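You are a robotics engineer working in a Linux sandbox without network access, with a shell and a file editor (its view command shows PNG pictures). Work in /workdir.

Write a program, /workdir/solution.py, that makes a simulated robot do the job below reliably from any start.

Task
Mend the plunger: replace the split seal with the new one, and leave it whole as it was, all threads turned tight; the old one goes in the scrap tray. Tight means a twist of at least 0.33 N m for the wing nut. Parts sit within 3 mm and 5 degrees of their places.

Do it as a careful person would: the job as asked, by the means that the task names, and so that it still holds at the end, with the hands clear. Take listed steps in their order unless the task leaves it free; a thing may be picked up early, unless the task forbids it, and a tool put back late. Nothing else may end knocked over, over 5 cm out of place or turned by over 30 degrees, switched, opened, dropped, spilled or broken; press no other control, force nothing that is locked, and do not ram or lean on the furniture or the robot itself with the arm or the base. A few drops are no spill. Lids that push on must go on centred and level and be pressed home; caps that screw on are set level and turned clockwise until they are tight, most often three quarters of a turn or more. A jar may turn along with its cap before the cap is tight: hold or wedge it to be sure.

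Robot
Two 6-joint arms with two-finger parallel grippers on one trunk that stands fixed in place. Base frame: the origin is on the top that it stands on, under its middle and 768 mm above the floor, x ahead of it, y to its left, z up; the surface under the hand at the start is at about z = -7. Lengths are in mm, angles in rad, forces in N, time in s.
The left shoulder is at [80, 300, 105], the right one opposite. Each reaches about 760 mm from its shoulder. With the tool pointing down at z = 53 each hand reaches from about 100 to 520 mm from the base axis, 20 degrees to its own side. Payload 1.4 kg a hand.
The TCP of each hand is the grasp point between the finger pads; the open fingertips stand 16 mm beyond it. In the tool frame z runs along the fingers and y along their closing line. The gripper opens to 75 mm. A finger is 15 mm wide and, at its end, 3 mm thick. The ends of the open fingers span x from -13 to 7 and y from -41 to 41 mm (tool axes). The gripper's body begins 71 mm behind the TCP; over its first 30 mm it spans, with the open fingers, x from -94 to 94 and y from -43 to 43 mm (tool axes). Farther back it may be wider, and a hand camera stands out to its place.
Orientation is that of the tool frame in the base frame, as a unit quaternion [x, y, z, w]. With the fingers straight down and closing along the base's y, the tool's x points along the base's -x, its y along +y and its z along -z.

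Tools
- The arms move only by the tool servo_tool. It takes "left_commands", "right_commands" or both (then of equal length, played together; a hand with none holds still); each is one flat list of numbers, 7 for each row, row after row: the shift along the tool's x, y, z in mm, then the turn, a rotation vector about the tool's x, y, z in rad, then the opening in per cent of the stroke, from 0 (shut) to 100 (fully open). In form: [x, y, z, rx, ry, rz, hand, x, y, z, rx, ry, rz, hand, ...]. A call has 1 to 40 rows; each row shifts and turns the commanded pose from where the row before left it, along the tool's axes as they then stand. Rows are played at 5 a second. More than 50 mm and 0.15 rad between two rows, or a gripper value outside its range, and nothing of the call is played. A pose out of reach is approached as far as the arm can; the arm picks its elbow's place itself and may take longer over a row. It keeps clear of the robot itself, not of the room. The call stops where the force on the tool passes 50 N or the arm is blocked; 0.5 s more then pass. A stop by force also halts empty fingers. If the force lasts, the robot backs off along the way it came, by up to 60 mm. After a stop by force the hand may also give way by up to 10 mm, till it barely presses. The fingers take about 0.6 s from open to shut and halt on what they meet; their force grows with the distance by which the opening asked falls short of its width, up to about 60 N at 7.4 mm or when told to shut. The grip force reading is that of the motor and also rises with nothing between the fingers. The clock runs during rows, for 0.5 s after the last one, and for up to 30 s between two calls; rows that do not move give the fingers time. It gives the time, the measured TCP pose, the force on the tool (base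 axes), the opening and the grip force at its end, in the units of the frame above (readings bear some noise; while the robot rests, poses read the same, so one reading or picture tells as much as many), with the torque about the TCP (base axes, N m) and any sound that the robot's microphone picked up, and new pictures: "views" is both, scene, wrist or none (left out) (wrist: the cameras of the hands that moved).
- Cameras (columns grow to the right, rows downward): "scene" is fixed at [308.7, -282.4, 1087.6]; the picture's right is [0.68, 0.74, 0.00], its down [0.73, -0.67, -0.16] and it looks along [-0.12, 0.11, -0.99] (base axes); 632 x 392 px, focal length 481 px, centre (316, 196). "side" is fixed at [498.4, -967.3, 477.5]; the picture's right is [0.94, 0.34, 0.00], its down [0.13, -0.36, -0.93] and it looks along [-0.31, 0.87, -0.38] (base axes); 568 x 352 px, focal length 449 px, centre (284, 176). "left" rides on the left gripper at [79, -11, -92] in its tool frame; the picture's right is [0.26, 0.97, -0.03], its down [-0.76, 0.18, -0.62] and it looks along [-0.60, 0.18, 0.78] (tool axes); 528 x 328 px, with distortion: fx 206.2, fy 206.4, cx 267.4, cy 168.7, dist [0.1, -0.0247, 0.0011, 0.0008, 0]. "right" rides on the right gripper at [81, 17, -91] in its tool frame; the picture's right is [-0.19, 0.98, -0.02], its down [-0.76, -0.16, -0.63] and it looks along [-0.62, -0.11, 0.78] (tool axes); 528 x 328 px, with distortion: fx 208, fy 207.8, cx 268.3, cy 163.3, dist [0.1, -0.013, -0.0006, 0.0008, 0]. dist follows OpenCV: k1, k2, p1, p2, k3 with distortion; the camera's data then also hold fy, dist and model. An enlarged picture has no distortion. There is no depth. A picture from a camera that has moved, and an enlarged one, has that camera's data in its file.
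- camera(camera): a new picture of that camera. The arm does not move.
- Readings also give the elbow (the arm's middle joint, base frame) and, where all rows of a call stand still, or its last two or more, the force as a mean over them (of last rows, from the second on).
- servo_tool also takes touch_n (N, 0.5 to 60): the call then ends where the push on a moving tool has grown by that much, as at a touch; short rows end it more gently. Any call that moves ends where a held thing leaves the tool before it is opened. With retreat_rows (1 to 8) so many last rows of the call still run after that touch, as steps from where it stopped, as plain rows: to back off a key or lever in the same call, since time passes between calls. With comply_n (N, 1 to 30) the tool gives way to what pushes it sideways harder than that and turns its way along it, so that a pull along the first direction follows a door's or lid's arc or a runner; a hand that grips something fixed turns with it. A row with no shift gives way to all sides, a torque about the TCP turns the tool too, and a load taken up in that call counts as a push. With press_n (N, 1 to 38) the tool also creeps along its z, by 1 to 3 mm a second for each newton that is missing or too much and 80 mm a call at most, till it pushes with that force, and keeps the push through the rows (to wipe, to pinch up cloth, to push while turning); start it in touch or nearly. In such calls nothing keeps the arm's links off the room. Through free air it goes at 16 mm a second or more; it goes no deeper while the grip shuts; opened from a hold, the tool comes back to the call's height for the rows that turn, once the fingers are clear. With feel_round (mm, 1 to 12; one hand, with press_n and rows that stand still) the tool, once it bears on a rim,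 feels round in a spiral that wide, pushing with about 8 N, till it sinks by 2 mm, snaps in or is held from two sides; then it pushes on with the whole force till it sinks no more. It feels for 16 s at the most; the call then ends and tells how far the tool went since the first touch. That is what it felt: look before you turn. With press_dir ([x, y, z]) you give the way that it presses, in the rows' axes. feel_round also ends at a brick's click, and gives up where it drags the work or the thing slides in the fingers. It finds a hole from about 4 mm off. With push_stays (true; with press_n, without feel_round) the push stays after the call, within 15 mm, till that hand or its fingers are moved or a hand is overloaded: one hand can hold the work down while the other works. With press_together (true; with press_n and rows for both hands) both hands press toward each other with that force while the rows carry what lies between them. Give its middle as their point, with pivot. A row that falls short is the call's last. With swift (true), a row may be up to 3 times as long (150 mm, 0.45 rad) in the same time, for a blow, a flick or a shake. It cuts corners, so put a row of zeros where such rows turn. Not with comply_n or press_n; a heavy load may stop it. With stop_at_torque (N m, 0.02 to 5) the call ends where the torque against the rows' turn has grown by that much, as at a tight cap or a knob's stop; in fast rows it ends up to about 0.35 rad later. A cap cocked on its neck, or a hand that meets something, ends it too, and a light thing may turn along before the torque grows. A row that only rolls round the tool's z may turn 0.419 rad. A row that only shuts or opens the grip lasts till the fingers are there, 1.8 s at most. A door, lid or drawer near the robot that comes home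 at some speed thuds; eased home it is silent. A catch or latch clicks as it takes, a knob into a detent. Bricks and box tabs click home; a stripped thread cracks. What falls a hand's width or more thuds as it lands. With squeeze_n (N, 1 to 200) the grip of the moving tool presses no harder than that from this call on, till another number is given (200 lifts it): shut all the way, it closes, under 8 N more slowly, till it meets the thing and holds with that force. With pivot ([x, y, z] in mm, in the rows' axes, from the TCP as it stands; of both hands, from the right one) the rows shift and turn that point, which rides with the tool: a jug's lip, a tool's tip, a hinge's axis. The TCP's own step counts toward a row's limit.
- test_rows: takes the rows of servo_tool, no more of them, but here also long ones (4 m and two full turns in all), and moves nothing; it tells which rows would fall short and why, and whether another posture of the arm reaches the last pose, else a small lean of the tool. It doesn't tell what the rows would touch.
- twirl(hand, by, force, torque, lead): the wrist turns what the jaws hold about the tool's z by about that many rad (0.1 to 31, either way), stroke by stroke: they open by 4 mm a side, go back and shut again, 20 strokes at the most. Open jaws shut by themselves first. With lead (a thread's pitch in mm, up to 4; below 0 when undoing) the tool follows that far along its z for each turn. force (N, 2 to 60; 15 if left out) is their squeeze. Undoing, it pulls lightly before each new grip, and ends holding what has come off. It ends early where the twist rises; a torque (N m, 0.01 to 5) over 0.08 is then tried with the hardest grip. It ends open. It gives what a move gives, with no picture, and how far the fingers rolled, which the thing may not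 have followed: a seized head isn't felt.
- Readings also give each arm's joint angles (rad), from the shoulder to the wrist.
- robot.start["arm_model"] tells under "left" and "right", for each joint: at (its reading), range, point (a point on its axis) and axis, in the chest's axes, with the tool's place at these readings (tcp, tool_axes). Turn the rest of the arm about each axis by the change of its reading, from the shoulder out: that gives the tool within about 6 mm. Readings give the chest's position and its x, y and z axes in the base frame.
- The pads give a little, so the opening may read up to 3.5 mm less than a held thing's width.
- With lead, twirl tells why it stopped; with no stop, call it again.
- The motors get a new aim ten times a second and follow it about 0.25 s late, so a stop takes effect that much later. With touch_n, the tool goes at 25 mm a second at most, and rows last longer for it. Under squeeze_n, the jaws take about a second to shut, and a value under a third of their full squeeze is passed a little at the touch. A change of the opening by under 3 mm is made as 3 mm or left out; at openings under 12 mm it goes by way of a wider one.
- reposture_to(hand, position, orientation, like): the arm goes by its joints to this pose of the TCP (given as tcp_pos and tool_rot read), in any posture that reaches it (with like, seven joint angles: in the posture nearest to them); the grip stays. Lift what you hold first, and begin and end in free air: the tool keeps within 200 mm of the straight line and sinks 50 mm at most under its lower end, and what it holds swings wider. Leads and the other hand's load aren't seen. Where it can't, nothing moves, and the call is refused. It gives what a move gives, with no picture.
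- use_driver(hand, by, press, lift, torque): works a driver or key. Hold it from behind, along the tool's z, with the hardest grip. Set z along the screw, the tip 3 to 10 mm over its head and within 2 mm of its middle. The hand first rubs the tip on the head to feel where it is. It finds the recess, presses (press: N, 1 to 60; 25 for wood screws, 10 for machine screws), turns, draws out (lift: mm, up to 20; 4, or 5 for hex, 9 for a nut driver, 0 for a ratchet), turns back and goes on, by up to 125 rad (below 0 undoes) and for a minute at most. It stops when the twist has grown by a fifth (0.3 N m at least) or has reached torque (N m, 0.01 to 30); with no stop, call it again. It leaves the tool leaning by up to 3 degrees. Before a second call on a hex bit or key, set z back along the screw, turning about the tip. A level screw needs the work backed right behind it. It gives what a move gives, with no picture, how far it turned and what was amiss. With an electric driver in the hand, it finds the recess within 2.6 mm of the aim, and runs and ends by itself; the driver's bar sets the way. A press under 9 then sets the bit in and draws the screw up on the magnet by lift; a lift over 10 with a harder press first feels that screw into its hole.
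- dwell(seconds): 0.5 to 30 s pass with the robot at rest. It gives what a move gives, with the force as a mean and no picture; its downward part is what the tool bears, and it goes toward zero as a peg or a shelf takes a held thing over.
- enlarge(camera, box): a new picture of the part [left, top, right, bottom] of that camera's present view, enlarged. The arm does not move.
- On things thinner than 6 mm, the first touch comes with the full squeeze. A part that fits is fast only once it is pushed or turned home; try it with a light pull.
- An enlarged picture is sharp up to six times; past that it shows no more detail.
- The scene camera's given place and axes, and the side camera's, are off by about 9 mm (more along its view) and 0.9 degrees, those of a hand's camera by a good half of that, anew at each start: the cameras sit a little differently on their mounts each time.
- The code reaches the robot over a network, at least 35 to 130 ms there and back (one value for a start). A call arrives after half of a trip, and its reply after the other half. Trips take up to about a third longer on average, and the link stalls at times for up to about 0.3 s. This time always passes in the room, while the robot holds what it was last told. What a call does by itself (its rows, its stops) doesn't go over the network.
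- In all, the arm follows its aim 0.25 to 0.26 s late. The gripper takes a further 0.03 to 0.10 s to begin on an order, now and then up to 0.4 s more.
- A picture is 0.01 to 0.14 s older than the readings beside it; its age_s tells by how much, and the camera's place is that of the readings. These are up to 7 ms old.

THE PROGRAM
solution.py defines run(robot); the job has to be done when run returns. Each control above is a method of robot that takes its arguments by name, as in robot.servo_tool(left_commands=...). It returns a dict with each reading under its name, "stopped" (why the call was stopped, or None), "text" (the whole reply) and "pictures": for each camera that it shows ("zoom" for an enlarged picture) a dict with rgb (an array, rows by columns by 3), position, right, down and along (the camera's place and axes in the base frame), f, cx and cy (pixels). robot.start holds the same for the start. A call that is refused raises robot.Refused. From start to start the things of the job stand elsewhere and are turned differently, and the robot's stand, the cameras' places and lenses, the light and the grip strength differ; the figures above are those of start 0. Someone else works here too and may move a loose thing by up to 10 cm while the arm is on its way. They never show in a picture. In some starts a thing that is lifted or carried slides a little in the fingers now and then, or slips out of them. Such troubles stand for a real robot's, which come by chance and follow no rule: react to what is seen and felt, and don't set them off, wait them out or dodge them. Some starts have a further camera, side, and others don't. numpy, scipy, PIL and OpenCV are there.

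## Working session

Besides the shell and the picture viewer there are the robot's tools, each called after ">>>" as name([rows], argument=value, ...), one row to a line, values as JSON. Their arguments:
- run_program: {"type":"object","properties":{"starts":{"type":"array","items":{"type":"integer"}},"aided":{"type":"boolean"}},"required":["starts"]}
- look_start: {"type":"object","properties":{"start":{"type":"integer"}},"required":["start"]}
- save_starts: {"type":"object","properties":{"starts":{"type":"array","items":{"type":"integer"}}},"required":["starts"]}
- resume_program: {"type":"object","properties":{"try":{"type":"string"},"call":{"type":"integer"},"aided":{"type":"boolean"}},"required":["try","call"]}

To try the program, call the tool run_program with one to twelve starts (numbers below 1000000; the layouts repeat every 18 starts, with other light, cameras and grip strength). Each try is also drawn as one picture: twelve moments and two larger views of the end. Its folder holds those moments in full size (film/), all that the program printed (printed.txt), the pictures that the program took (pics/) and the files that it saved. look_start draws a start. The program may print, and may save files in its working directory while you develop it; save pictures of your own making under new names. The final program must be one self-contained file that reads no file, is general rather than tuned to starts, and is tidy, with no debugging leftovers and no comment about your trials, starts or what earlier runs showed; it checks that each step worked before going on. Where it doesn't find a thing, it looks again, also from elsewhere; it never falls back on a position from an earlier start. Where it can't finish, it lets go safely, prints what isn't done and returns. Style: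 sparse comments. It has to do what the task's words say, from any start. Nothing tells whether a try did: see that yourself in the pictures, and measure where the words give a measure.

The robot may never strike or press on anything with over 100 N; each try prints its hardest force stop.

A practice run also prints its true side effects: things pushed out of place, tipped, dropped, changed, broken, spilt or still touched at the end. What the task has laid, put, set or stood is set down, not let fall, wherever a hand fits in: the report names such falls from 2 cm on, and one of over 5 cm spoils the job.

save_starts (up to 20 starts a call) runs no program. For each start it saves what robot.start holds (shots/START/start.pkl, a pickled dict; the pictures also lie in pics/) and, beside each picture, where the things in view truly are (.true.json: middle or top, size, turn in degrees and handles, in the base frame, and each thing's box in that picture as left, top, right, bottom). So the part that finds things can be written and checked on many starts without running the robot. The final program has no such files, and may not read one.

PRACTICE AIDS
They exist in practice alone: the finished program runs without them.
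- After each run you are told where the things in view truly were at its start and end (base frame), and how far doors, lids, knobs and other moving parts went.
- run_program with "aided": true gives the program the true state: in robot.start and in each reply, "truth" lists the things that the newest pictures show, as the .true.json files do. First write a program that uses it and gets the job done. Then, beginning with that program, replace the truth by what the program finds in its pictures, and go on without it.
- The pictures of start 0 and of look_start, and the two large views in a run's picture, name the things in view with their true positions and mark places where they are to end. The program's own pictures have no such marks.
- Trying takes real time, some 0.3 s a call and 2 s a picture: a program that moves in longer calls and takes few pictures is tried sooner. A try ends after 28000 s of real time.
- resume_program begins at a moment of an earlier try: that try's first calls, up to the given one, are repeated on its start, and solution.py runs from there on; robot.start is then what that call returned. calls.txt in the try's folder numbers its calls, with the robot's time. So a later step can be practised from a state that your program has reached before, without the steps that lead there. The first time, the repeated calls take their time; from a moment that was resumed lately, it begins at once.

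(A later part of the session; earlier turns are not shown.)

>>> run_program(starts=[2012,2013,2014,2015,2016,2017,2018,2019,2020,2021,2022,2023])

```text
start 2012: the program ran to its end; ended at 819 s after 423 calls; force stops 0; side effects: none; picture: runs/042_start2012/film.png
truly, at the start (base frame, mm): new seal middle [215.0, -244.0, 3.0], turned -107.0 degrees; brass follower middle [220.0, -67.0, 70.0], turned -96.0 degrees; wing nut middle [220.0, -67.0, 90.0], turned -96.0 degrees; split seal middle [220.0, -67.0, 63.0], turned -96.0 degrees; pump scrap top [158.0, 85.0, -1.0], turned -118.0 degrees; soap box middle [618.0, 258.0, 22.0], turned -52.0 degrees; leaflet middle [534.0, -60.0, 116.0], turned -80.0 degrees; pump barrel middle [464.0, -580.0, 118.0], turned -123.0 degrees; mosquito coil box middle [664.0, 386.0, 13.0], turned -78.0 degrees; scrap tray middle [158.0, 85.0, 6.0], turned -118.0 degrees
truly, at the end (base frame, mm): new seal middle [220.0, -66.0, 63.0], turned -28.0 degrees; brass follower middle [220.0, -67.0, 70.0], turned -94.0 degrees; wing nut middle [220.0, -67.0, 90.0], turned 48.0 degrees; split seal middle [160.0, 86.0, 6.0], turned -151.0 degrees; pump scrap top [157.0, 86.0, -1.0], turned -118.0 degrees; soap box middle [618.0, 258.0, 22.0], turned -52.0 degrees; mosquito coil box middle [664.0, 386.0, 13.0], turned -78.0 degrees; scrap tray middle [157.0, 86.0, 6.0], turned -118.0 degrees; leaflet middle [534.0, -60.0, 116.0], turned -80.0 degrees; pump barrel middle [464.0, -580.0, 118.0], turned -123.0 degrees
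The plunger is mended.

start 2013: the program ran to its end; ended at 775 s after 423 calls; force stops 0; side effects: none; picture: runs/042_start2013/film.png
truly, at the start (base frame, mm): new seal middle [282.0, 64.0, 0.0], turned -24.0 degrees; brass follower middle [347.0, 213.0, 81.0], turned -135.0 degrees; wing nut middle [347.0, 213.0, 106.0], turned -57.0 degrees; split seal middle [347.0, 213.0, 72.0], turned -135.0 degrees; pump scrap top [456.0, 494.0, -5.0], turned -158.0 degrees; pump barrel middle [244.0, -425.0, 120.0], turned 144.0 degrees; scrap tray middle [456.0, 494.0, 5.0], turned -158.0 degrees; leaflet middle [625.0, 84.0, 125.0], turned -125.0 degrees
truly, at the end (base frame, mm): new seal middle [347.0, 214.0, 72.0], turned 6.0 degrees; brass follower middle [347.0, 213.0, 81.0], turned -134.0 degrees; wing nut middle [347.0, 213.0, 105.0], turned -121.0 degrees; split seal middle [457.0, 496.0, 4.0], turned -31.0 degrees; pump scrap top [456.0, 494.0, -5.0], turned -158.0 degrees; pump barrel middle [244.0, -425.0, 120.0], turned 144.0 degrees; scrap tray middle [456.0, 494.0, 6.0], turned -158.0 degrees; leaflet middle [625.0, 84.0, 125.0], turned -125.0 degrees
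The plunger is mended.

start 2014: the program ran to its end; ended at 762 s after 432 calls; force stops 0; side effects: none; picture: runs/042_start2014/film.png
truly, at the start (base frame, mm): new seal middle [205.0, -226.0, 6.0], turned 170.0 degrees; brass follower middle [265.0, -31.0, 82.0], turned -87.0 degrees; wing nut middle [265.0, -31.0, 105.0], turned 68.0 degrees; split seal middle [265.0, -31.0, 74.0], turned -87.0 degrees; pump scrap top [306.0, 236.0, 2.0], turned -89.0 degrees; scrap tray middle [306.0, 236.0, 11.0], turned -89.0 degrees; soap box middle [714.0, 347.0, 28.0], turned -41.0 degrees; leaflet middle [591.0, 18.0, 132.0], turned -88.0 degrees; pump barrel middle [690.0, -442.0, 140.0], turned 175.0 degrees; mosquito coil box middle [719.0, 523.0, 62.0], turned -46.0 degrees
truly, at the end (base frame, mm): new seal middle [264.0, -31.0, 74.0], turned 148.0 degrees; brass follower middle [265.0, -32.0, 82.0], turned -91.0 degrees; wing nut middle [265.0, -31.0, 104.0], turned 7.0 degrees; split seal middle [308.0, 236.0, 10.0], turned 28.0 degrees; pump scrap top [306.0, 236.0, 2.0], turned -89.0 degrees; scrap tray middle [306.0, 236.0, 11.0], turned -89.0 degrees; leaflet middle [591.0, 18.0, 132.0], turned -88.0 degrees; pump barrel middle [690.0, -442.0, 140.0], turned 175.0 degrees
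The plunger is mended.

start 2015: the program ran to its end; ended at 637 s after 352 calls; force stops 0; side effects: none; picture: runs/042_start2015/film.png
truly, at the start (base frame, mm): new seal middle [521.0, -282.0, 7.0], turned -89.0 degrees; brass follower middle [407.0, -257.0, 85.0], turned -39.0 degrees; wing nut middle [407.0, -257.0, 110.0], turned -92.0 degrees; split seal middle [407.0, -257.0, 77.0], turned -39.0 degrees; pump scrap top [151.0, -115.0, 3.0], turned -42.0 degrees; soap box middle [365.0, 350.0, 26.0], turned -34.0 degrees; mosquito coil box middle [217.0, 463.0, 58.0], turned -1.0 degrees; leaflet middle [640.0, -71.0, 130.0], turned -37.0 degrees; scrap tray middle [151.0, -115.0, 11.0], turned -42.0 degrees
truly, at the end (base frame, mm): new seal middle [406.0, -257.0, 77.0], turned -121.0 degrees; brass follower middle [407.0, -257.0, 85.0], turned -64.0 degrees; wing nut middle [407.0, -257.0, 108.0], turned 102.0 degrees; split seal middle [147.0, -117.0, 11.0], turned 16.0 degrees; pump scrap top [149.0, -119.0, 3.0], turned -41.0 degrees; soap box middle [365.0, 350.0, 26.0], turned -34.0 degrees; mosquito coil box middle [217.0, 463.0, 58.0], turned -1.0 degrees; scrap tray middle [149.0, -119.0, 11.0], turned -41.0 degrees; leaflet middle [640.0, -71.0, 130.0], turned -37.0 degrees
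The plunger is mended.

start 2016: the program ran to its end; ended at 774 s after 388 calls; force stops 0; side effects: none; picture: runs/042_start2016/film.png
truly, at the start (base frame, mm): new seal middle [366.0, -375.0, 2.0], turned -122.0 degrees; brass follower middle [306.0, -184.0, 83.0], turned -48.0 degrees; wing nut middle [306.0, -184.0, 109.0], turned 113.0 degrees; split seal middle [306.0, -184.0, 75.0], turned -48.0 degrees; pump scrap top [123.0, -121.0, -3.0], turned -102.0 degrees; soap box middle [339.0, 490.0, 20.0], turned -7.0 degrees; leaflet middle [497.0, -87.0, 115.0], turned -48.0 degrees; scrap tray middle [123.0, -121.0, 5.0], turned -102.0 degrees
truly, at the end (base frame, mm): new seal middle [305.0, -184.0, 75.0], turned -81.0 degrees; brass follower middle [306.0, -184.0, 83.0], turned -49.0 degrees; wing nut middle [306.0, -184.0, 107.0], turned 19.0 degrees; split seal middle [124.0, -123.0, 6.0], turned -65.0 degrees; pump scrap top [123.0, -121.0, -3.0], turned -102.0 degrees; soap box middle [339.0, 490.0, 20.0], turned -7.0 degrees; scrap tray middle [123.0, -121.0, 5.0], turned -102.0 degrees; leaflet middle [497.0, -87.0, 115.0], turned -48.0 degrees
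The plunger is mended.

start 2017: the program ran to its end; ended at 674 s after 377 calls; force stops 0; side effects: none; picture: runs/042_start2017/film.png
truly, at the start (base frame, mm): new seal middle [407.0, -273.0, 7.0], turned 110.0 degrees; brass follower middle [330.0, -204.0, 86.0], turned -49.0 degrees; wing nut middle [330.0, -204.0, 112.0], turned -64.0 degrees; split seal middle [330.0, -204.0, 78.0], turned -49.0 degrees; pump scrap top [152.0, -166.0, 2.0], turned -38.0 degrees; soap box middle [494.0, 360.0, 27.0], turned -69.0 degrees; mosquito coil box middle [311.0, 490.0, 58.0], turned -70.0 degrees; leaflet middle [553.0, -62.0, 131.0], turned -44.0 degrees; scrap tray middle [152.0, -166.0, 11.0], turned -38.0 degrees
truly, at the end (base frame, mm): new seal middle [329.0, -204.0, 78.0], turned -152.0 degrees; brass follower middle [330.0, -204.0, 86.0], turned -45.0 degrees; wing nut middle [330.0, -204.0, 109.0], turned -20.0 degrees; split seal middle [154.0, -166.0, 11.0], turned -43.0 degrees; pump scrap top [152.0, -166.0, 2.0], turned -38.0 degrees; soap box middle [494.0, 360.0, 27.0], turned -69.0 degrees; mosquito coil box middle [311.0, 490.0, 58.0], turned -70.0 degrees; scrap tray middle [152.0, -166.0, 11.0], turned -38.0 degrees; leaflet middle [553.0, -62.0, 131.0], turned -44.0 degrees
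The plunger is mended.

start 2018: the program ran to its end; ended at 852 s after 433 calls; force stops 0; side effects: none; picture: runs/042_start2018/film.png
truly, at the start (base frame, mm): new seal middle [223.0, -180.0, 4.0], turned -10.0 degrees; brass follower middle [212.0, -70.0, 77.0], turned -93.0 degrees; wing nut middle [212.0, -70.0, 99.0], turned -93.0 degrees; split seal middle [212.0, -70.0, 70.0], turned -93.0 degrees; pump scrap top [321.0, -75.0, 0.0], turned -95.0 degrees; pump barrel middle [509.0, -465.0, 140.0], turned -136.0 degrees; leaflet middle [512.0, -70.0, 133.0], turned -94.0 degrees; scrap tray middle [321.0, -75.0, 8.0], turned -95.0 degrees; soap box middle [655.0, 285.0, 24.0], turned -49.0 degrees; mosquito coil box middle [669.0, 434.0, 15.0], turned -56.0 degrees
truly, at the end (base frame, mm): new seal middle [211.0, -70.0, 70.0], turned 108.0 degrees; brass follower middle [212.0, -70.0, 77.0], turned -89.0 degrees; wing nut middle [212.0, -70.0, 99.0], turned 50.0 degrees; split seal middle [321.0, -76.0, 8.0], turned -94.0 degrees; pump scrap top [321.0, -75.0, 0.0], turned -95.0 degrees; scrap tray middle [321.0, -75.0, 8.0], turned -95.0 degrees; soap box middle [655.0, 285.0, 24.0], turned -49.0 degrees; leaflet middle [512.0, -70.0, 133.0], turned -94.0 degrees; mosquito coil box middle [669.0, 434.0, 15.0], turned -56.0 degrees; pump barrel middle [509.0, -465.0, 140.0], turned -136.0 degrees
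The plunger is mended.

start 2019: the program ran to its end; ended at 826 s after 448 calls; force stops 0; side effects: none; picture: runs/042_start2019/film.png
truly, at the start (base frame, mm): new seal middle [255.0, -337.0, 4.0], turned -86.0 degrees; brass follower middle [333.0, -260.0, 96.0], turned -43.0 degrees; wing nut middle [333.0, -260.0, 123.0], turned -43.0 degrees; split seal middle [333.0, -260.0, 86.0], turned -43.0 degrees; pump scrap top [179.0, -171.0, -1.0], turned -23.0 degrees; soap box middle [405.0, 308.0, 26.0], turned -91.0 degrees; leaflet middle [536.0, -181.0, 130.0], turned -35.0 degrees; mosquito coil box middle [201.0, 444.0, 68.0], turned -56.0 degrees; scrap tray middle [179.0, -171.0, 8.0], turned -23.0 degrees
truly, at the end (base frame, mm): new seal middle [333.0, -260.0, 86.0], turned -4.0 degrees; brass follower middle [333.0, -261.0, 96.0], turned -66.0 degrees; wing nut middle [333.0, -260.0, 123.0], turned 91.0 degrees; split seal middle [179.0, -169.0, 8.0], turned 41.0 degrees; pump scrap top [179.0, -171.0, -1.0], turned -23.0 degrees; soap box middle [405.0, 308.0, 26.0], turned -91.0 degrees; mosquito coil box middle [201.0, 444.0, 68.0], turned -56.0 degrees; scrap tray middle [179.0, -171.0, 8.0], turned -23.0 degrees; leaflet middle [536.0, -181.0, 130.0], turned -35.0 degrees
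The plunger is mended.

start 2020: the program ran to its end; ended at 820 s after 455 calls; force stops 0; side effects: none; picture: runs/042_start2020/film.png
truly, at the start (base frame, mm): new seal middle [307.0, -172.0, 2.0], turned -49.0 degrees; brass follower middle [207.0, -196.0, 77.0], turned -88.0 degrees; wing nut middle [207.0, -196.0, 99.0], turned -88.0 degrees; split seal middle [207.0, -196.0, 69.0], turned -88.0 degrees; pump scrap top [242.0, -22.0, -3.0], turned -61.0 degrees; leaflet middle [474.0, -218.0, 119.0], turned -89.0 degrees; mosquito coil box middle [565.0, 345.0, 46.0], turned -131.0 degrees; soap box middle [597.0, 208.0, 19.0], turned -129.0 degrees; scrap tray middle [242.0, -22.0, 5.0], turned -61.0 degrees; pump barrel middle [569.0, -591.0, 113.0], turned -98.0 degrees
truly, at the end (base frame, mm): new seal middle [207.0, -196.0, 69.0], turned -91.0 degrees; brass follower middle [207.0, -196.0, 77.0], turned -75.0 degrees; wing nut middle [207.0, -196.0, 99.0], turned -64.0 degrees; split seal middle [243.0, -25.0, 5.0], turned -71.0 degrees; pump scrap top [242.0, -22.0, -3.0], turned -61.0 degrees; mosquito coil box middle [565.0, 345.0, 46.0], turned -131.0 degrees; soap box middle [597.0, 208.0, 19.0], turned -129.0 degrees; leaflet middle [474.0, -218.0, 119.0], turned -89.0 degrees; scrap tray middle [242.0, -22.0, 5.0], turned -61.0 degrees; pump barrel middle [569.0, -591.0, 113.0], turned -98.0 degrees
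The plunger is mended.

start 2021: the program ran to its end; ended at 650 s after 375 calls; force stops 0; side effects: none; picture: runs/042_start2021/film.png
truly, at the start (base frame, mm): new seal middle [408.0, -297.0, 1.0], turned 65.0 degrees; brass follower middle [337.0, -205.0, 83.0], turned -46.0 degrees; wing nut middle [337.0, -205.0, 107.0], turned 31.0 degrees; split seal middle [337.0, -205.0, 74.0], turned -46.0 degrees; pump scrap top [185.0, -127.0, -3.0], turned -13.0 degrees; soap box middle [415.0, 374.0, 26.0], turned 3.0 degrees; mosquito coil box middle [303.0, 506.0, 59.0], turned -83.0 degrees; leaflet middle [550.0, -96.0, 132.0], turned -34.0 degrees; scrap tray middle [185.0, -127.0, 7.0], turned -13.0 degrees
truly, at the end (base frame, mm): new seal middle [337.0, -206.0, 74.0], turned 87.0 degrees; brass follower middle [337.0, -205.0, 83.0], turned -55.0 degrees; wing nut middle [337.0, -205.0, 107.0], turned 18.0 degrees; split seal middle [182.0, -128.0, 6.0], turned -12.0 degrees; pump scrap top [184.0, -127.0, -3.0], turned -13.0 degrees; soap box middle [415.0, 374.0, 26.0], turned 3.0 degrees; mosquito coil box middle [303.0, 506.0, 59.0], turned -83.0 degrees; scrap tray middle [184.0, -127.0, 7.0], turned -13.0 degrees; leaflet middle [550.0, -96.0, 132.0], turned -34.0 degrees
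The plunger is mended.

start 2022: the program ran to its end; ended at 656 s after 384 calls; force stops 0; side effects: none; picture: runs/042_start2022/film.png
truly, at the start (base frame, mm): new seal middle [341.0, -170.0, 2.0], turned 161.0 degrees; brass follower middle [239.0, -45.0, 76.0], turned -90.0 degrees; wing nut middle [239.0, -45.0, 100.0], turned -68.0 degrees; split seal middle [239.0, -45.0, 69.0], turned -90.0 degrees; pump scrap top [320.0, 218.0, -2.0], turned -112.0 degrees; scrap tray middle [320.0, 218.0, 6.0], turned -112.0 degrees; leaflet middle [584.0, -58.0, 117.0], turned -111.0 degrees; pump barrel middle [625.0, -525.0, 121.0], turned -97.0 degrees; soap box middle [729.0, 265.0, 11.0], turned -148.0 degrees; mosquito coil box middle [719.0, 430.0, 58.0], turned -1.0 degrees
truly, at the end (base frame, mm): new seal middle [239.0, -45.0, 69.0], turned 162.0 degrees; brass follower middle [239.0, -46.0, 76.0], turned -43.0 degrees; wing nut middle [239.0, -45.0, 98.0], turned 3.0 degrees; split seal middle [320.0, 217.0, 6.0], turned 24.0 degrees; pump scrap top [322.0, 217.0, -2.0], turned -112.0 degrees; scrap tray middle [322.0, 217.0, 6.0], turned -112.0 degrees; leaflet middle [584.0, -58.0, 117.0], turned -111.0 degrees
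The plunger is mended.

start 2023: the program ran to its end; ended at 619 s after 346 calls; force stops 0; side effects: none; picture: runs/042_start2023/film.png
truly, at the start (base frame, mm): new seal middle [200.0, -369.0, 0.0], turned 62.0 degrees; brass follower middle [201.0, -237.0, 68.0], turned -95.0 degrees; wing nut middle [201.0, -237.0, 90.0], turned 130.0 degrees; split seal middle [201.0, -237.0, 61.0], turned -95.0 degrees; pump scrap top [143.0, -47.0, -4.0], turned -74.0 degrees; leaflet middle [515.0, -340.0, 108.0], turned -110.0 degrees; mosquito coil box middle [706.0, 285.0, 48.0], turned -96.0 degrees; soap box middle [636.0, 110.0, 18.0], turned -67.0 degrees; scrap tray middle [143.0, -47.0, 4.0], turned -74.0 degrees; pump barrel middle [570.0, -699.0, 120.0], turned -93.0 degrees
truly, at the end (base frame, mm): new seal middle [201.0, -238.0, 61.0], turned 108.0 degrees; brass follower middle [201.0, -238.0, 68.0], turned -70.0 degrees; wing nut middle [201.0, -237.0, 88.0], turned 34.0 degrees; split seal middle [144.0, -47.0, 4.0], turned -16.0 degrees; pump scrap top [143.0, -48.0, -4.0], turned -74.0 degrees; mosquito coil box middle [706.0, 285.0, 48.0], turned -96.0 degrees; soap box middle [636.0, 110.0, 18.0], turned -67.0 degrees; leaflet middle [515.0, -340.0, 108.0], turned -110.0 degrees; scrap tray middle [143.0, -48.0, 4.0], turned -74.0 degrees
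The plunger is mended.
```

>>> run_program(starts=[2024,2025,2026,2027,2028,2029,2030,2031,2032,2033,2034,2035])

```text
start 2024: the program ran to its end; ended at 645 s after 339 calls; force stops 0; side effects: none; picture: runs/043_start2024/film.png
truly, at the start (base frame, mm): new seal middle [353.0, 37.0, -1.0], turned 58.0 degrees; brass follower middle [194.0, 238.0, 71.0], turned -87.0 degrees; wing nut middle [194.0, 238.0, 93.0], turned -89.0 degrees; split seal middle [194.0, 238.0, 63.0], turned -87.0 degrees; pump scrap top [92.0, 470.0, -5.0], turned -126.0 degrees; leaflet middle [412.0, 318.0, 107.0], turned -98.0 degrees; pump barrel middle [485.0, -124.0, 110.0], turned -124.0 degrees; scrap tray middle [92.0, 470.0, 2.0], turned -126.0 degrees; soap box middle [615.0, 553.0, 17.0], turned -131.0 degrees
truly, at the end (base frame, mm): new seal middle [194.0, 239.0, 63.0], turned 132.0 degrees; brass follower middle [194.0, 239.0, 71.0], turned -25.0 degrees; wing nut middle [194.0, 238.0, 92.0], turned -57.0 degrees; split seal middle [90.0, 470.0, 3.0], turned 124.0 degrees; pump scrap top [92.0, 470.0, -5.0], turned -126.0 degrees; scrap tray middle [92.0, 470.0, 2.0], turned -126.0 degrees; pump barrel middle [485.0, -124.0, 110.0], turned -124.0 degrees; leaflet middle [412.0, 318.0, 107.0], turned -98.0 degrees
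The plunger is mended.

start 2025: the program ran to its end; ended at 705 s after 386 calls; force stops 0; side effects: none; picture: runs/043_start2025/film.png
truly, at the start (base frame, mm): new seal middle [113.0, -106.0, 8.0], turned 170.0 degrees; brass follower middle [256.0, -82.0, 82.0], turned -89.0 degrees; wing nut middle [256.0, -82.0, 104.0], turned 1.0 degrees; split seal middle [256.0, -82.0, 74.0], turned -89.0 degrees; pump scrap top [312.0, 199.0, 3.0], turned -89.0 degrees; scrap tray middle [312.0, 199.0, 12.0], turned -89.0 degrees; leaflet middle [519.0, 37.0, 138.0], turned -95.0 degrees; soap box middle [692.0, 252.0, 28.0], turned -138.0 degrees; mosquito coil box middle [719.0, 347.0, 65.0], turned -47.0 degrees; pump barrel middle [653.0, -501.0, 122.0], turned -138.0 degrees
truly, at the end (base frame, mm): new seal middle [255.0, -82.0, 74.0], turned 140.0 degrees; brass follower middle [255.0, -82.0, 82.0], turned -88.0 degrees; wing nut middle [256.0, -82.0, 104.0], turned -1.0 degrees; split seal middle [312.0, 200.0, 12.0], turned 31.0 degrees; pump scrap top [312.0, 198.0, 3.0], turned -89.0 degrees; scrap tray middle [312.0, 198.0, 12.0], turned -89.0 degrees; leaflet middle [519.0, 37.0, 138.0], turned -95.0 degrees
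The plunger is mended.

start 2026: the program ran to its end; ended at 724 s after 385 calls; force stops 0; side effects: none; picture: runs/043_start2026/film.png
truly, at the start (base frame, mm): new seal middle [366.0, -232.0, 4.0], turned 133.0 degrees; brass follower middle [294.0, -154.0, 78.0], turned -46.0 degrees; wing nut middle [294.0, -154.0, 102.0], turned 113.0 degrees; split seal middle [294.0, -154.0, 70.0], turned -46.0 degrees; pump scrap top [226.0, 89.0, 0.0], turned -3.0 degrees; soap box middle [407.0, 404.0, 48.0], turned -110.0 degrees; scrap tray middle [226.0, 89.0, 9.0], turned -3.0 degrees; leaflet middle [555.0, -41.0, 129.0], turned -48.0 degrees; mosquito coil box middle [238.0, 596.0, 16.0], turned -38.0 degrees
truly, at the end (base frame, mm): new seal middle [294.0, -154.0, 70.0], turned 174.0 degrees; brass follower middle [294.0, -154.0, 78.0], turned -45.0 degrees; wing nut middle [294.0, -154.0, 100.0], turned 104.0 degrees; split seal middle [229.0, 93.0, 8.0], turned -11.0 degrees; pump scrap top [226.0, 89.0, 0.0], turned -3.0 degrees; soap box middle [407.0, 404.0, 48.0], turned -110.0 degrees; scrap tray middle [226.0, 89.0, 9.0], turned -3.0 degrees; leaflet middle [555.0, -41.0, 129.0], turned -48.0 degrees; mosquito coil box middle [238.0, 596.0, 16.0], turned -38.0 degrees
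The plunger is mended.

start 2027: the program ran to its end; ended at 742 s after 430 calls; force stops 0; side effects: none; picture: runs/043_start2027/film.png
truly, at the start (base frame, mm): new seal middle [296.0, 37.0, 5.0], turned 63.0 degrees; brass follower middle [363.0, 106.0, 73.0], turned -180.0 degrees; wing nut middle [363.0, 106.0, 94.0], turned 88.0 degrees; split seal middle [363.0, 106.0, 66.0], turned -180.0 degrees; pump scrap top [597.0, 210.0, 2.0], turned 162.0 degrees; leaflet middle [372.0, -173.0, 112.0], turned 106.0 degrees; scrap tray middle [597.0, 210.0, 10.0], turned 162.0 degrees; pump barrel middle [-134.0, -190.0, 123.0], turned 169.0 degrees
truly, at the end (base frame, mm): new seal middle [362.0, 107.0, 66.0], turned -157.0 degrees; brass follower middle [363.0, 106.0, 73.0], turned 155.0 degrees; wing nut middle [363.0, 106.0, 93.0], turned -178.0 degrees; split seal middle [595.0, 213.0, 9.0], turned -80.0 degrees; pump scrap top [596.0, 210.0, 2.0], turned 162.0 degrees; leaflet middle [367.0, -180.0, 112.0], turned 108.0 degrees; scrap tray middle [596.0, 210.0, 10.0], turned 162.0 degrees; pump barrel middle [-134.0, -190.0, 123.0], turned 169.0 degrees
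The plunger is mended.

start 2028: the program ran to its end; ended at 780 s after 426 calls; force stops 0; side effects: none; picture: runs/043_start2028/film.png
truly, at the start (base frame, mm): new seal middle [153.0, -182.0, 7.0], turned -8.0 degrees; brass follower middle [103.0, -88.0, 79.0], turned 96.0 degrees; wing nut middle [103.0, -88.0, 101.0], turned 96.0 degrees; split seal middle [103.0, -88.0, 72.0], turned 96.0 degrees; pump scrap top [186.0, -391.0, 2.0], turned 118.0 degrees; scrap tray middle [186.0, -391.0, 10.0], turned 118.0 degrees
truly, at the end (base frame, mm): new seal middle [103.0, -89.0, 72.0], turned 87.0 degrees; brass follower middle [102.0, -88.0, 80.0], turned 110.0 degrees; wing nut middle [103.0, -88.0, 101.0], turned -90.0 degrees; split seal middle [191.0, -387.0, 10.0], turned 46.0 degrees; pump scrap top [186.0, -391.0, 2.0], turned 118.0 degrees; scrap tray middle [186.0, -391.0, 10.0], turned 118.0 degrees
The plunger is mended.

start 2029: the program ran to its end; ended at 703 s after 376 calls; force stops 0; side effects: none; picture: runs/043_start2029/film.png
truly, at the start (base frame, mm): new seal middle [212.0, 9.0, 7.0], turned -5.0 degrees; brass follower middle [235.0, 165.0, 78.0], turned -131.0 degrees; wing nut middle [235.0, 165.0, 101.0], turned 7.0 degrees; split seal middle [235.0, 165.0, 71.0], turned -131.0 degrees; pump scrap top [329.0, 282.0, 3.0], turned -106.0 degrees; scrap tray middle [329.0, 282.0, 11.0], turned -106.0 degrees; leaflet middle [419.0, 50.0, 120.0], turned -129.0 degrees; pump barrel middle [206.0, -398.0, 125.0], turned 134.0 degrees; soap box middle [778.0, 162.0, 42.0], turned -18.0 degrees
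truly, at the end (base frame, mm): new seal middle [235.0, 166.0, 71.0], turned 144.0 degrees; brass follower middle [235.0, 166.0, 78.0], turned -152.0 degrees; wing nut middle [235.0, 165.0, 99.0], turned -107.0 degrees; split seal middle [330.0, 285.0, 11.0], turned -97.0 degrees; pump scrap top [329.0, 282.0, 3.0], turned -106.0 degrees; scrap tray middle [329.0, 282.0, 11.0], turned -106.0 degrees; pump barrel middle [206.0, -398.0, 125.0], turned 134.0 degrees; leaflet middle [419.0, 50.0, 120.0], turned -129.0 degrees
The plunger is mended.

start 2030: the program ran to its end; ended at 837 s after 442 calls; force stops 0; side effects: none; picture: runs/043_start2030/film.png
truly, at the start (base frame, mm): new seal middle [215.0, -244.0, 3.0], turned -107.0 degrees; brass follower middle [220.0, -67.0, 70.0], turned -96.0 degrees; wing nut middle [220.0, -67.0, 90.0], turned -96.0 degrees; split seal middle [220.0, -67.0, 63.0], turned -96.0 degrees; pump scrap top [158.0, 85.0, -1.0], turned -118.0 degrees; soap box middle [618.0, 258.0, 22.0], turned -52.0 degrees; leaflet middle [534.0, -60.0, 116.0], turned -80.0 degrees; pump barrel middle [464.0, -580.0, 118.0], turned -123.0 degrees; mosquito coil box middle [664.0, 386.0, 13.0], turned -78.0 degrees; scrap tray middle [158.0, 85.0, 6.0], turned -118.0 degrees
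truly, at the end (base frame, mm): new seal middle [221.0, -67.0, 63.0], turned -33.0 degrees; brass follower middle [220.0, -67.0, 70.0], turned -96.0 degrees; wing nut middle [220.0, -67.0, 90.0], turned 50.0 degrees; split seal middle [158.0, 85.0, 6.0], turned -150.0 degrees; pump scrap top [158.0, 86.0, -1.0], turned -118.0 degrees; soap box middle [618.0, 258.0, 22.0], turned -52.0 degrees; mosquito coil box middle [664.0, 386.0, 13.0], turned -78.0 degrees; scrap tray middle [158.0, 86.0, 6.0], turned -118.0 degrees; leaflet middle [534.0, -60.0, 116.0], turned -80.0 degrees; pump barrel middle [464.0, -580.0, 118.0], turned -123.0 degrees
The plunger is mended.

start 2031: the program ran to its end; ended at 763 s after 415 calls; force stops 0; side effects: none; picture: runs/043_start2031/film.png
truly, at the start (base frame, mm): new seal middle [282.0, 64.0, 0.0], turned -24.0 degrees; brass follower middle [347.0, 213.0, 81.0], turned -135.0 degrees; wing nut middle [347.0, 213.0, 106.0], turned -57.0 degrees; split seal middle [347.0, 213.0, 72.0], turned -135.0 degrees; pump scrap top [456.0, 494.0, -5.0], turned -158.0 degrees; pump barrel middle [244.0, -425.0, 120.0], turned 144.0 degrees; scrap tray middle [456.0, 494.0, 5.0], turned -158.0 degrees; leaflet middle [625.0, 84.0, 125.0], turned -125.0 degrees
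truly, at the end (base frame, mm): new seal middle [347.0, 213.0, 72.0], turned 7.0 degrees; brass follower middle [347.0, 213.0, 81.0], turned -139.0 degrees; wing nut middle [347.0, 213.0, 105.0], turned -116.0 degrees; split seal middle [456.0, 495.0, 4.0], turned -31.0 degrees; pump scrap top [456.0, 494.0, -5.0], turned -158.0 degrees; pump barrel middle [244.0, -425.0, 120.0], turned 144.0 degrees; scrap tray middle [456.0, 494.0, 6.0], turned -158.0 degrees; leaflet middle [625.0, 84.0, 125.0], turned -125.0 degrees
The plunger is mended.

start 2032: the program ran to its end; ended at 666 s after 371 calls; force stops 0; side effects: none; picture: runs/043_start2032/film.png
truly, at the start (base frame, mm): new seal middle [205.0, -226.0, 6.0], turned 170.0 degrees; brass follower middle [265.0, -31.0, 82.0], turned -87.0 degrees; wing nut middle [265.0, -31.0, 105.0], turned 68.0 degrees; split seal middle [265.0, -31.0, 74.0], turned -87.0 degrees; pump scrap top [306.0, 236.0, 2.0], turned -89.0 degrees; scrap tray middle [306.0, 236.0, 11.0], turned -89.0 degrees; soap box middle [714.0, 347.0, 28.0], turned -41.0 degrees; leaflet middle [591.0, 18.0, 132.0], turned -88.0 degrees; pump barrel middle [690.0, -442.0, 140.0], turned 175.0 degrees; mosquito coil box middle [719.0, 523.0, 62.0], turned -46.0 degrees
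truly, at the end (base frame, mm): new seal middle [265.0, -31.0, 74.0], turned -102.0 degrees; brass follower middle [265.0, -31.0, 82.0], turned -90.0 degrees; wing nut middle [265.0, -31.0, 104.0], turned 8.0 degrees; split seal middle [306.0, 239.0, 10.0], turned 179.0 degrees; pump scrap top [308.0, 240.0, 2.0], turned -89.0 degrees; scrap tray middle [308.0, 240.0, 11.0], turned -89.0 degrees; leaflet middle [591.0, 18.0, 132.0], turned -88.0 degrees
The plunger is mended.

start 2033: the program ran to its end; ended at 657 s after 390 calls; force stops 0; side effects: none; picture: runs/043_start2033/film.png
truly, at the start (base frame, mm): new seal middle [521.0, -282.0, 7.0], turned -89.0 degrees; brass follower middle [407.0, -257.0, 85.0], turned -39.0 degrees; wing nut middle [407.0, -257.0, 110.0], turned -92.0 degrees; split seal middle [407.0, -257.0, 77.0], turned -39.0 degrees; pump scrap top [151.0, -115.0, 3.0], turned -42.0 degrees; soap box middle [365.0, 350.0, 26.0], turned -34.0 degrees; leaflet middle [640.0, -71.0, 130.0], turned -37.0 degrees; scrap tray middle [151.0, -115.0, 11.0], turned -42.0 degrees
truly, at the end (base frame, mm): new seal middle [407.0, -257.0, 77.0], turned -72.0 degrees; brass follower middle [406.0, -257.0, 85.0], turned -86.0 degrees; wing nut middle [407.0, -257.0, 108.0], turned 97.0 degrees; split seal middle [150.0, -114.0, 11.0], turned 19.0 degrees; pump scrap top [151.0, -115.0, 3.0], turned -42.0 degrees; soap box middle [365.0, 350.0, 26.0], turned -34.0 degrees; scrap tray middle [151.0, -115.0, 11.0], turned -42.0 degrees; leaflet middle [640.0, -71.0, 130.0], turned -37.0 degrees
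The plunger is mended.

start 2034: the program ran to its end; ended at 744 s after 395 calls; force stops 0; side effects: none; picture: runs/043_start2034/film.png
truly, at the start (base frame, mm): new seal middle [366.0, -375.0, 2.0], turned -122.0 degrees; brass follower middle [306.0, -184.0, 83.0], turned -48.0 degrees; wing nut middle [306.0, -184.0, 109.0], turned 113.0 degrees; split seal middle [306.0, -184.0, 75.0], turned -48.0 degrees; pump scrap top [123.0, -121.0, -3.0], turned -102.0 degrees; soap box middle [339.0, 490.0, 20.0], turned -7.0 degrees; leaflet middle [497.0, -87.0, 115.0], turned -48.0 degrees; mosquito coil box middle [266.0, 573.0, 58.0], turned -1.0 degrees; scrap tray middle [123.0, -121.0, 5.0], turned -102.0 degrees
truly, at the end (base frame, mm): new seal middle [305.0, -183.0, 75.0], turned -80.0 degrees; brass follower middle [306.0, -184.0, 83.0], turned -53.0 degrees; wing nut middle [306.0, -184.0, 107.0], turned 17.0 degrees; split seal middle [123.0, -122.0, 6.0], turned -49.0 degrees; pump scrap top [123.0, -121.0, -3.0], turned -102.0 degrees; soap box middle [339.0, 490.0, 20.0], turned -7.0 degrees; scrap tray middle [123.0, -121.0, 5.0], turned -102.0 degrees; mosquito coil box middle [266.0, 573.0, 58.0], turned -1.0 degrees; leaflet middle [497.0, -87.0, 115.0], turned -48.0 degrees
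The plunger is mended.

start 2035: the program ran to its end; ended at 664 s after 356 calls; force stops 0; side effects: none; picture: runs/043_start2035/film.png
truly, at the start (base frame, mm): new seal middle [407.0, -273.0, 7.0], turned 110.0 degrees; brass follower middle [330.0, -204.0, 86.0], turned -49.0 degrees; wing nut middle [330.0, -204.0, 112.0], turned -64.0 degrees; split seal middle [330.0, -204.0, 78.0], turned -49.0 degrees; pump scrap top [152.0, -166.0, 2.0], turned -38.0 degrees; soap box middle [494.0, 360.0, 27.0], turned -69.0 degrees; mosquito coil box middle [311.0, 490.0, 58.0], turned -70.0 degrees; leaflet middle [553.0, -62.0, 131.0], turned -44.0 degrees; scrap tray middle [152.0, -166.0, 11.0], turned -38.0 degrees
truly, at the end (base frame, mm): new seal middle [329.0, -204.0, 78.0], turned -145.0 degrees; brass follower middle [330.0, -204.0, 86.0], turned -54.0 degrees; wing nut middle [330.0, -204.0, 109.0], turned -20.0 degrees; split seal middle [151.0, -166.0, 11.0], turned -58.0 degrees; pump scrap top [152.0, -166.0, 2.0], turned -38.0 degrees; soap box middle [494.0, 360.0, 27.0], turned -69.0 degrees; mosquito coil box middle [311.0, 490.0, 58.0], turned -70.0 degrees; scrap tray middle [152.0, -166.0, 11.0], turned -38.0 degrees; leaflet middle [553.0, -62.0, 131.0], turned -44.0 degrees
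The plunger is mended.
```

View /workdir/runs/042_start2020/film.png

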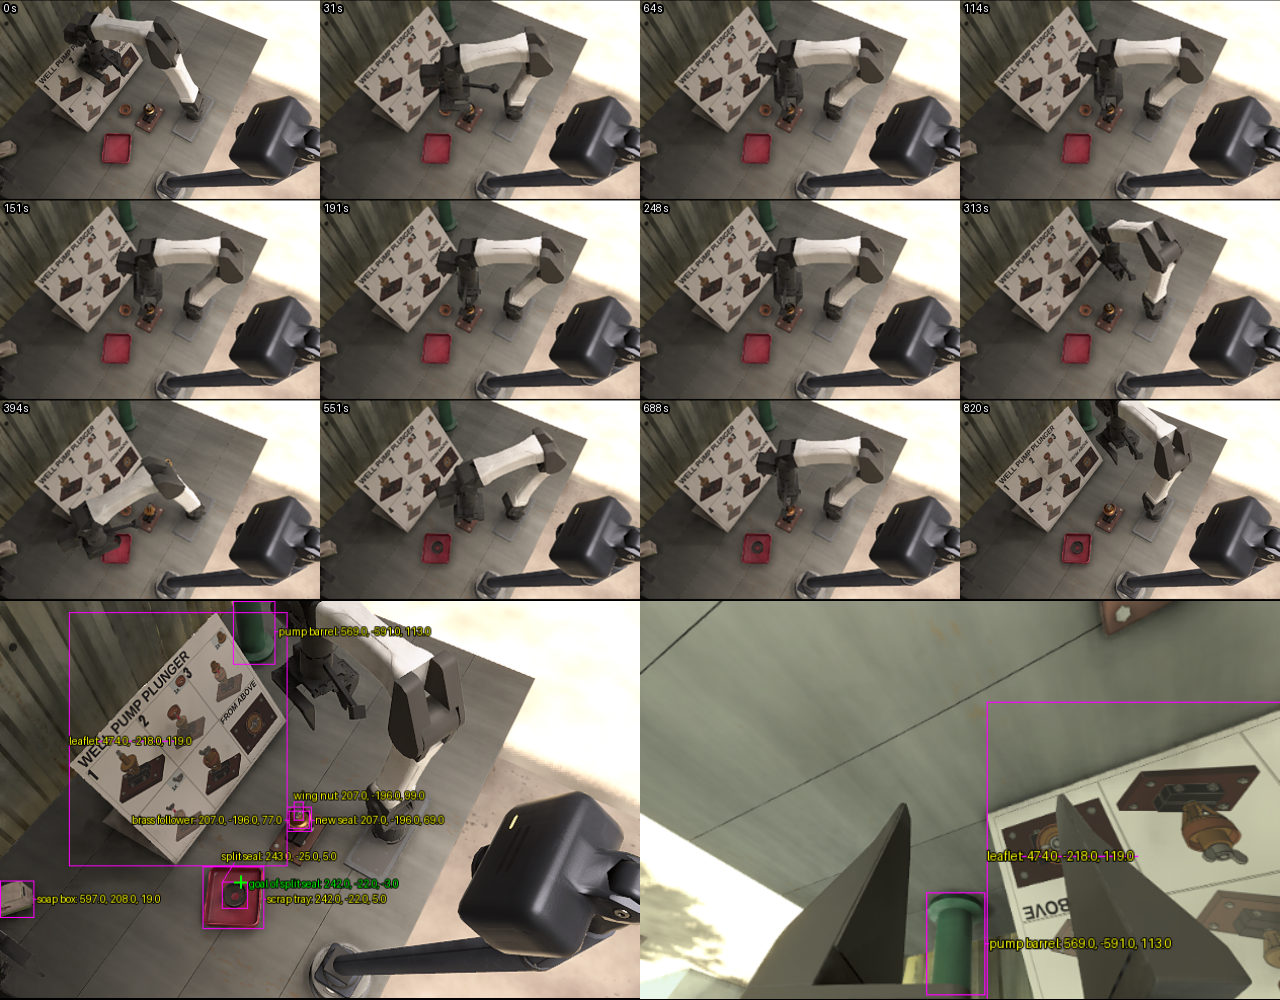

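```bash
cd /workdir && ls runs/042_start2020 && head -30 runs/042_start2020/calls.txt && grep -c . runs/04[23]_*/printed.txt && grep -i -l -E "thud|left the tool" runs/04[23]_*/*.txt; cat runs/04[23]_*/printed.txt | sort | uniq -c
```

```text
calls.txt
film
film.png
pics
printed.txt
solution.py
1 0.1 s enlarge
2 0.4 s enlarge
3 0.8 s enlarge
4 2.0 s enlarge
5 3.0 s enlarge
6 3.3 s test_rows
7 3.4 s test_rows
8 8.8 s servo_tool
9 8.8 s enlarge
10 9.2 s test_rows
11 9.4 s test_rows
12 15.0 s servo_tool
13 15.0 s enlarge
14 15.2 s enlarge
15 15.8 s test_rows
16 16.0 s test_rows
17 19.1 s servo_tool
18 19.2 s enlarge
19 19.2 s enlarge
20 19.8 s test_rows
21 19.9 s test_rows
22 25.3 s servo_tool
23 25.3 s enlarge
24 25.4 s enlarge
25 25.9 s test_rows
26 26.1 s test_rows
27 29.2 s servo_tool
28 29.3 s enlarge
29 29.3 s enlarge
30 30.6 s servo_tool
runs/042_start2012/printed.txt:1
runs/042_start2013/printed.txt:1
runs/042_start2014/printed.txt:1
runs/042_start2015/printed.txt:1
runs/042_start2016/printed.txt:1
runs/042_start2017/printed.txt:1
runs/042_start2018/printed.txt:1
runs/042_start2019/printed.txt:1
runs/042_start2020/printed.txt:1
runs/042_start2021/printed.txt:1
runs/042_start2022/printed.txt:1
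runs/042_start2023/printed.txt:1
runs/043_start2024/printed.txt:1
runs/043_start2025/printed.txt:1
runs/043_start2026/printed.txt:1
runs/043_start2027/printed.txt:1
runs/043_start2028/printed.txt:1
runs/043_start2029/printed.txt:1
runs/043_start2030/printed.txt:1
runs/043_start2031/printed.txt:1
runs/043_start2032/printed.txt:1
runs/043_start2033/printed.txt:1
runs/043_start2034/printed.txt:1
runs/043_start2035/printed.txt:1
     24 The plunger is mended.
```

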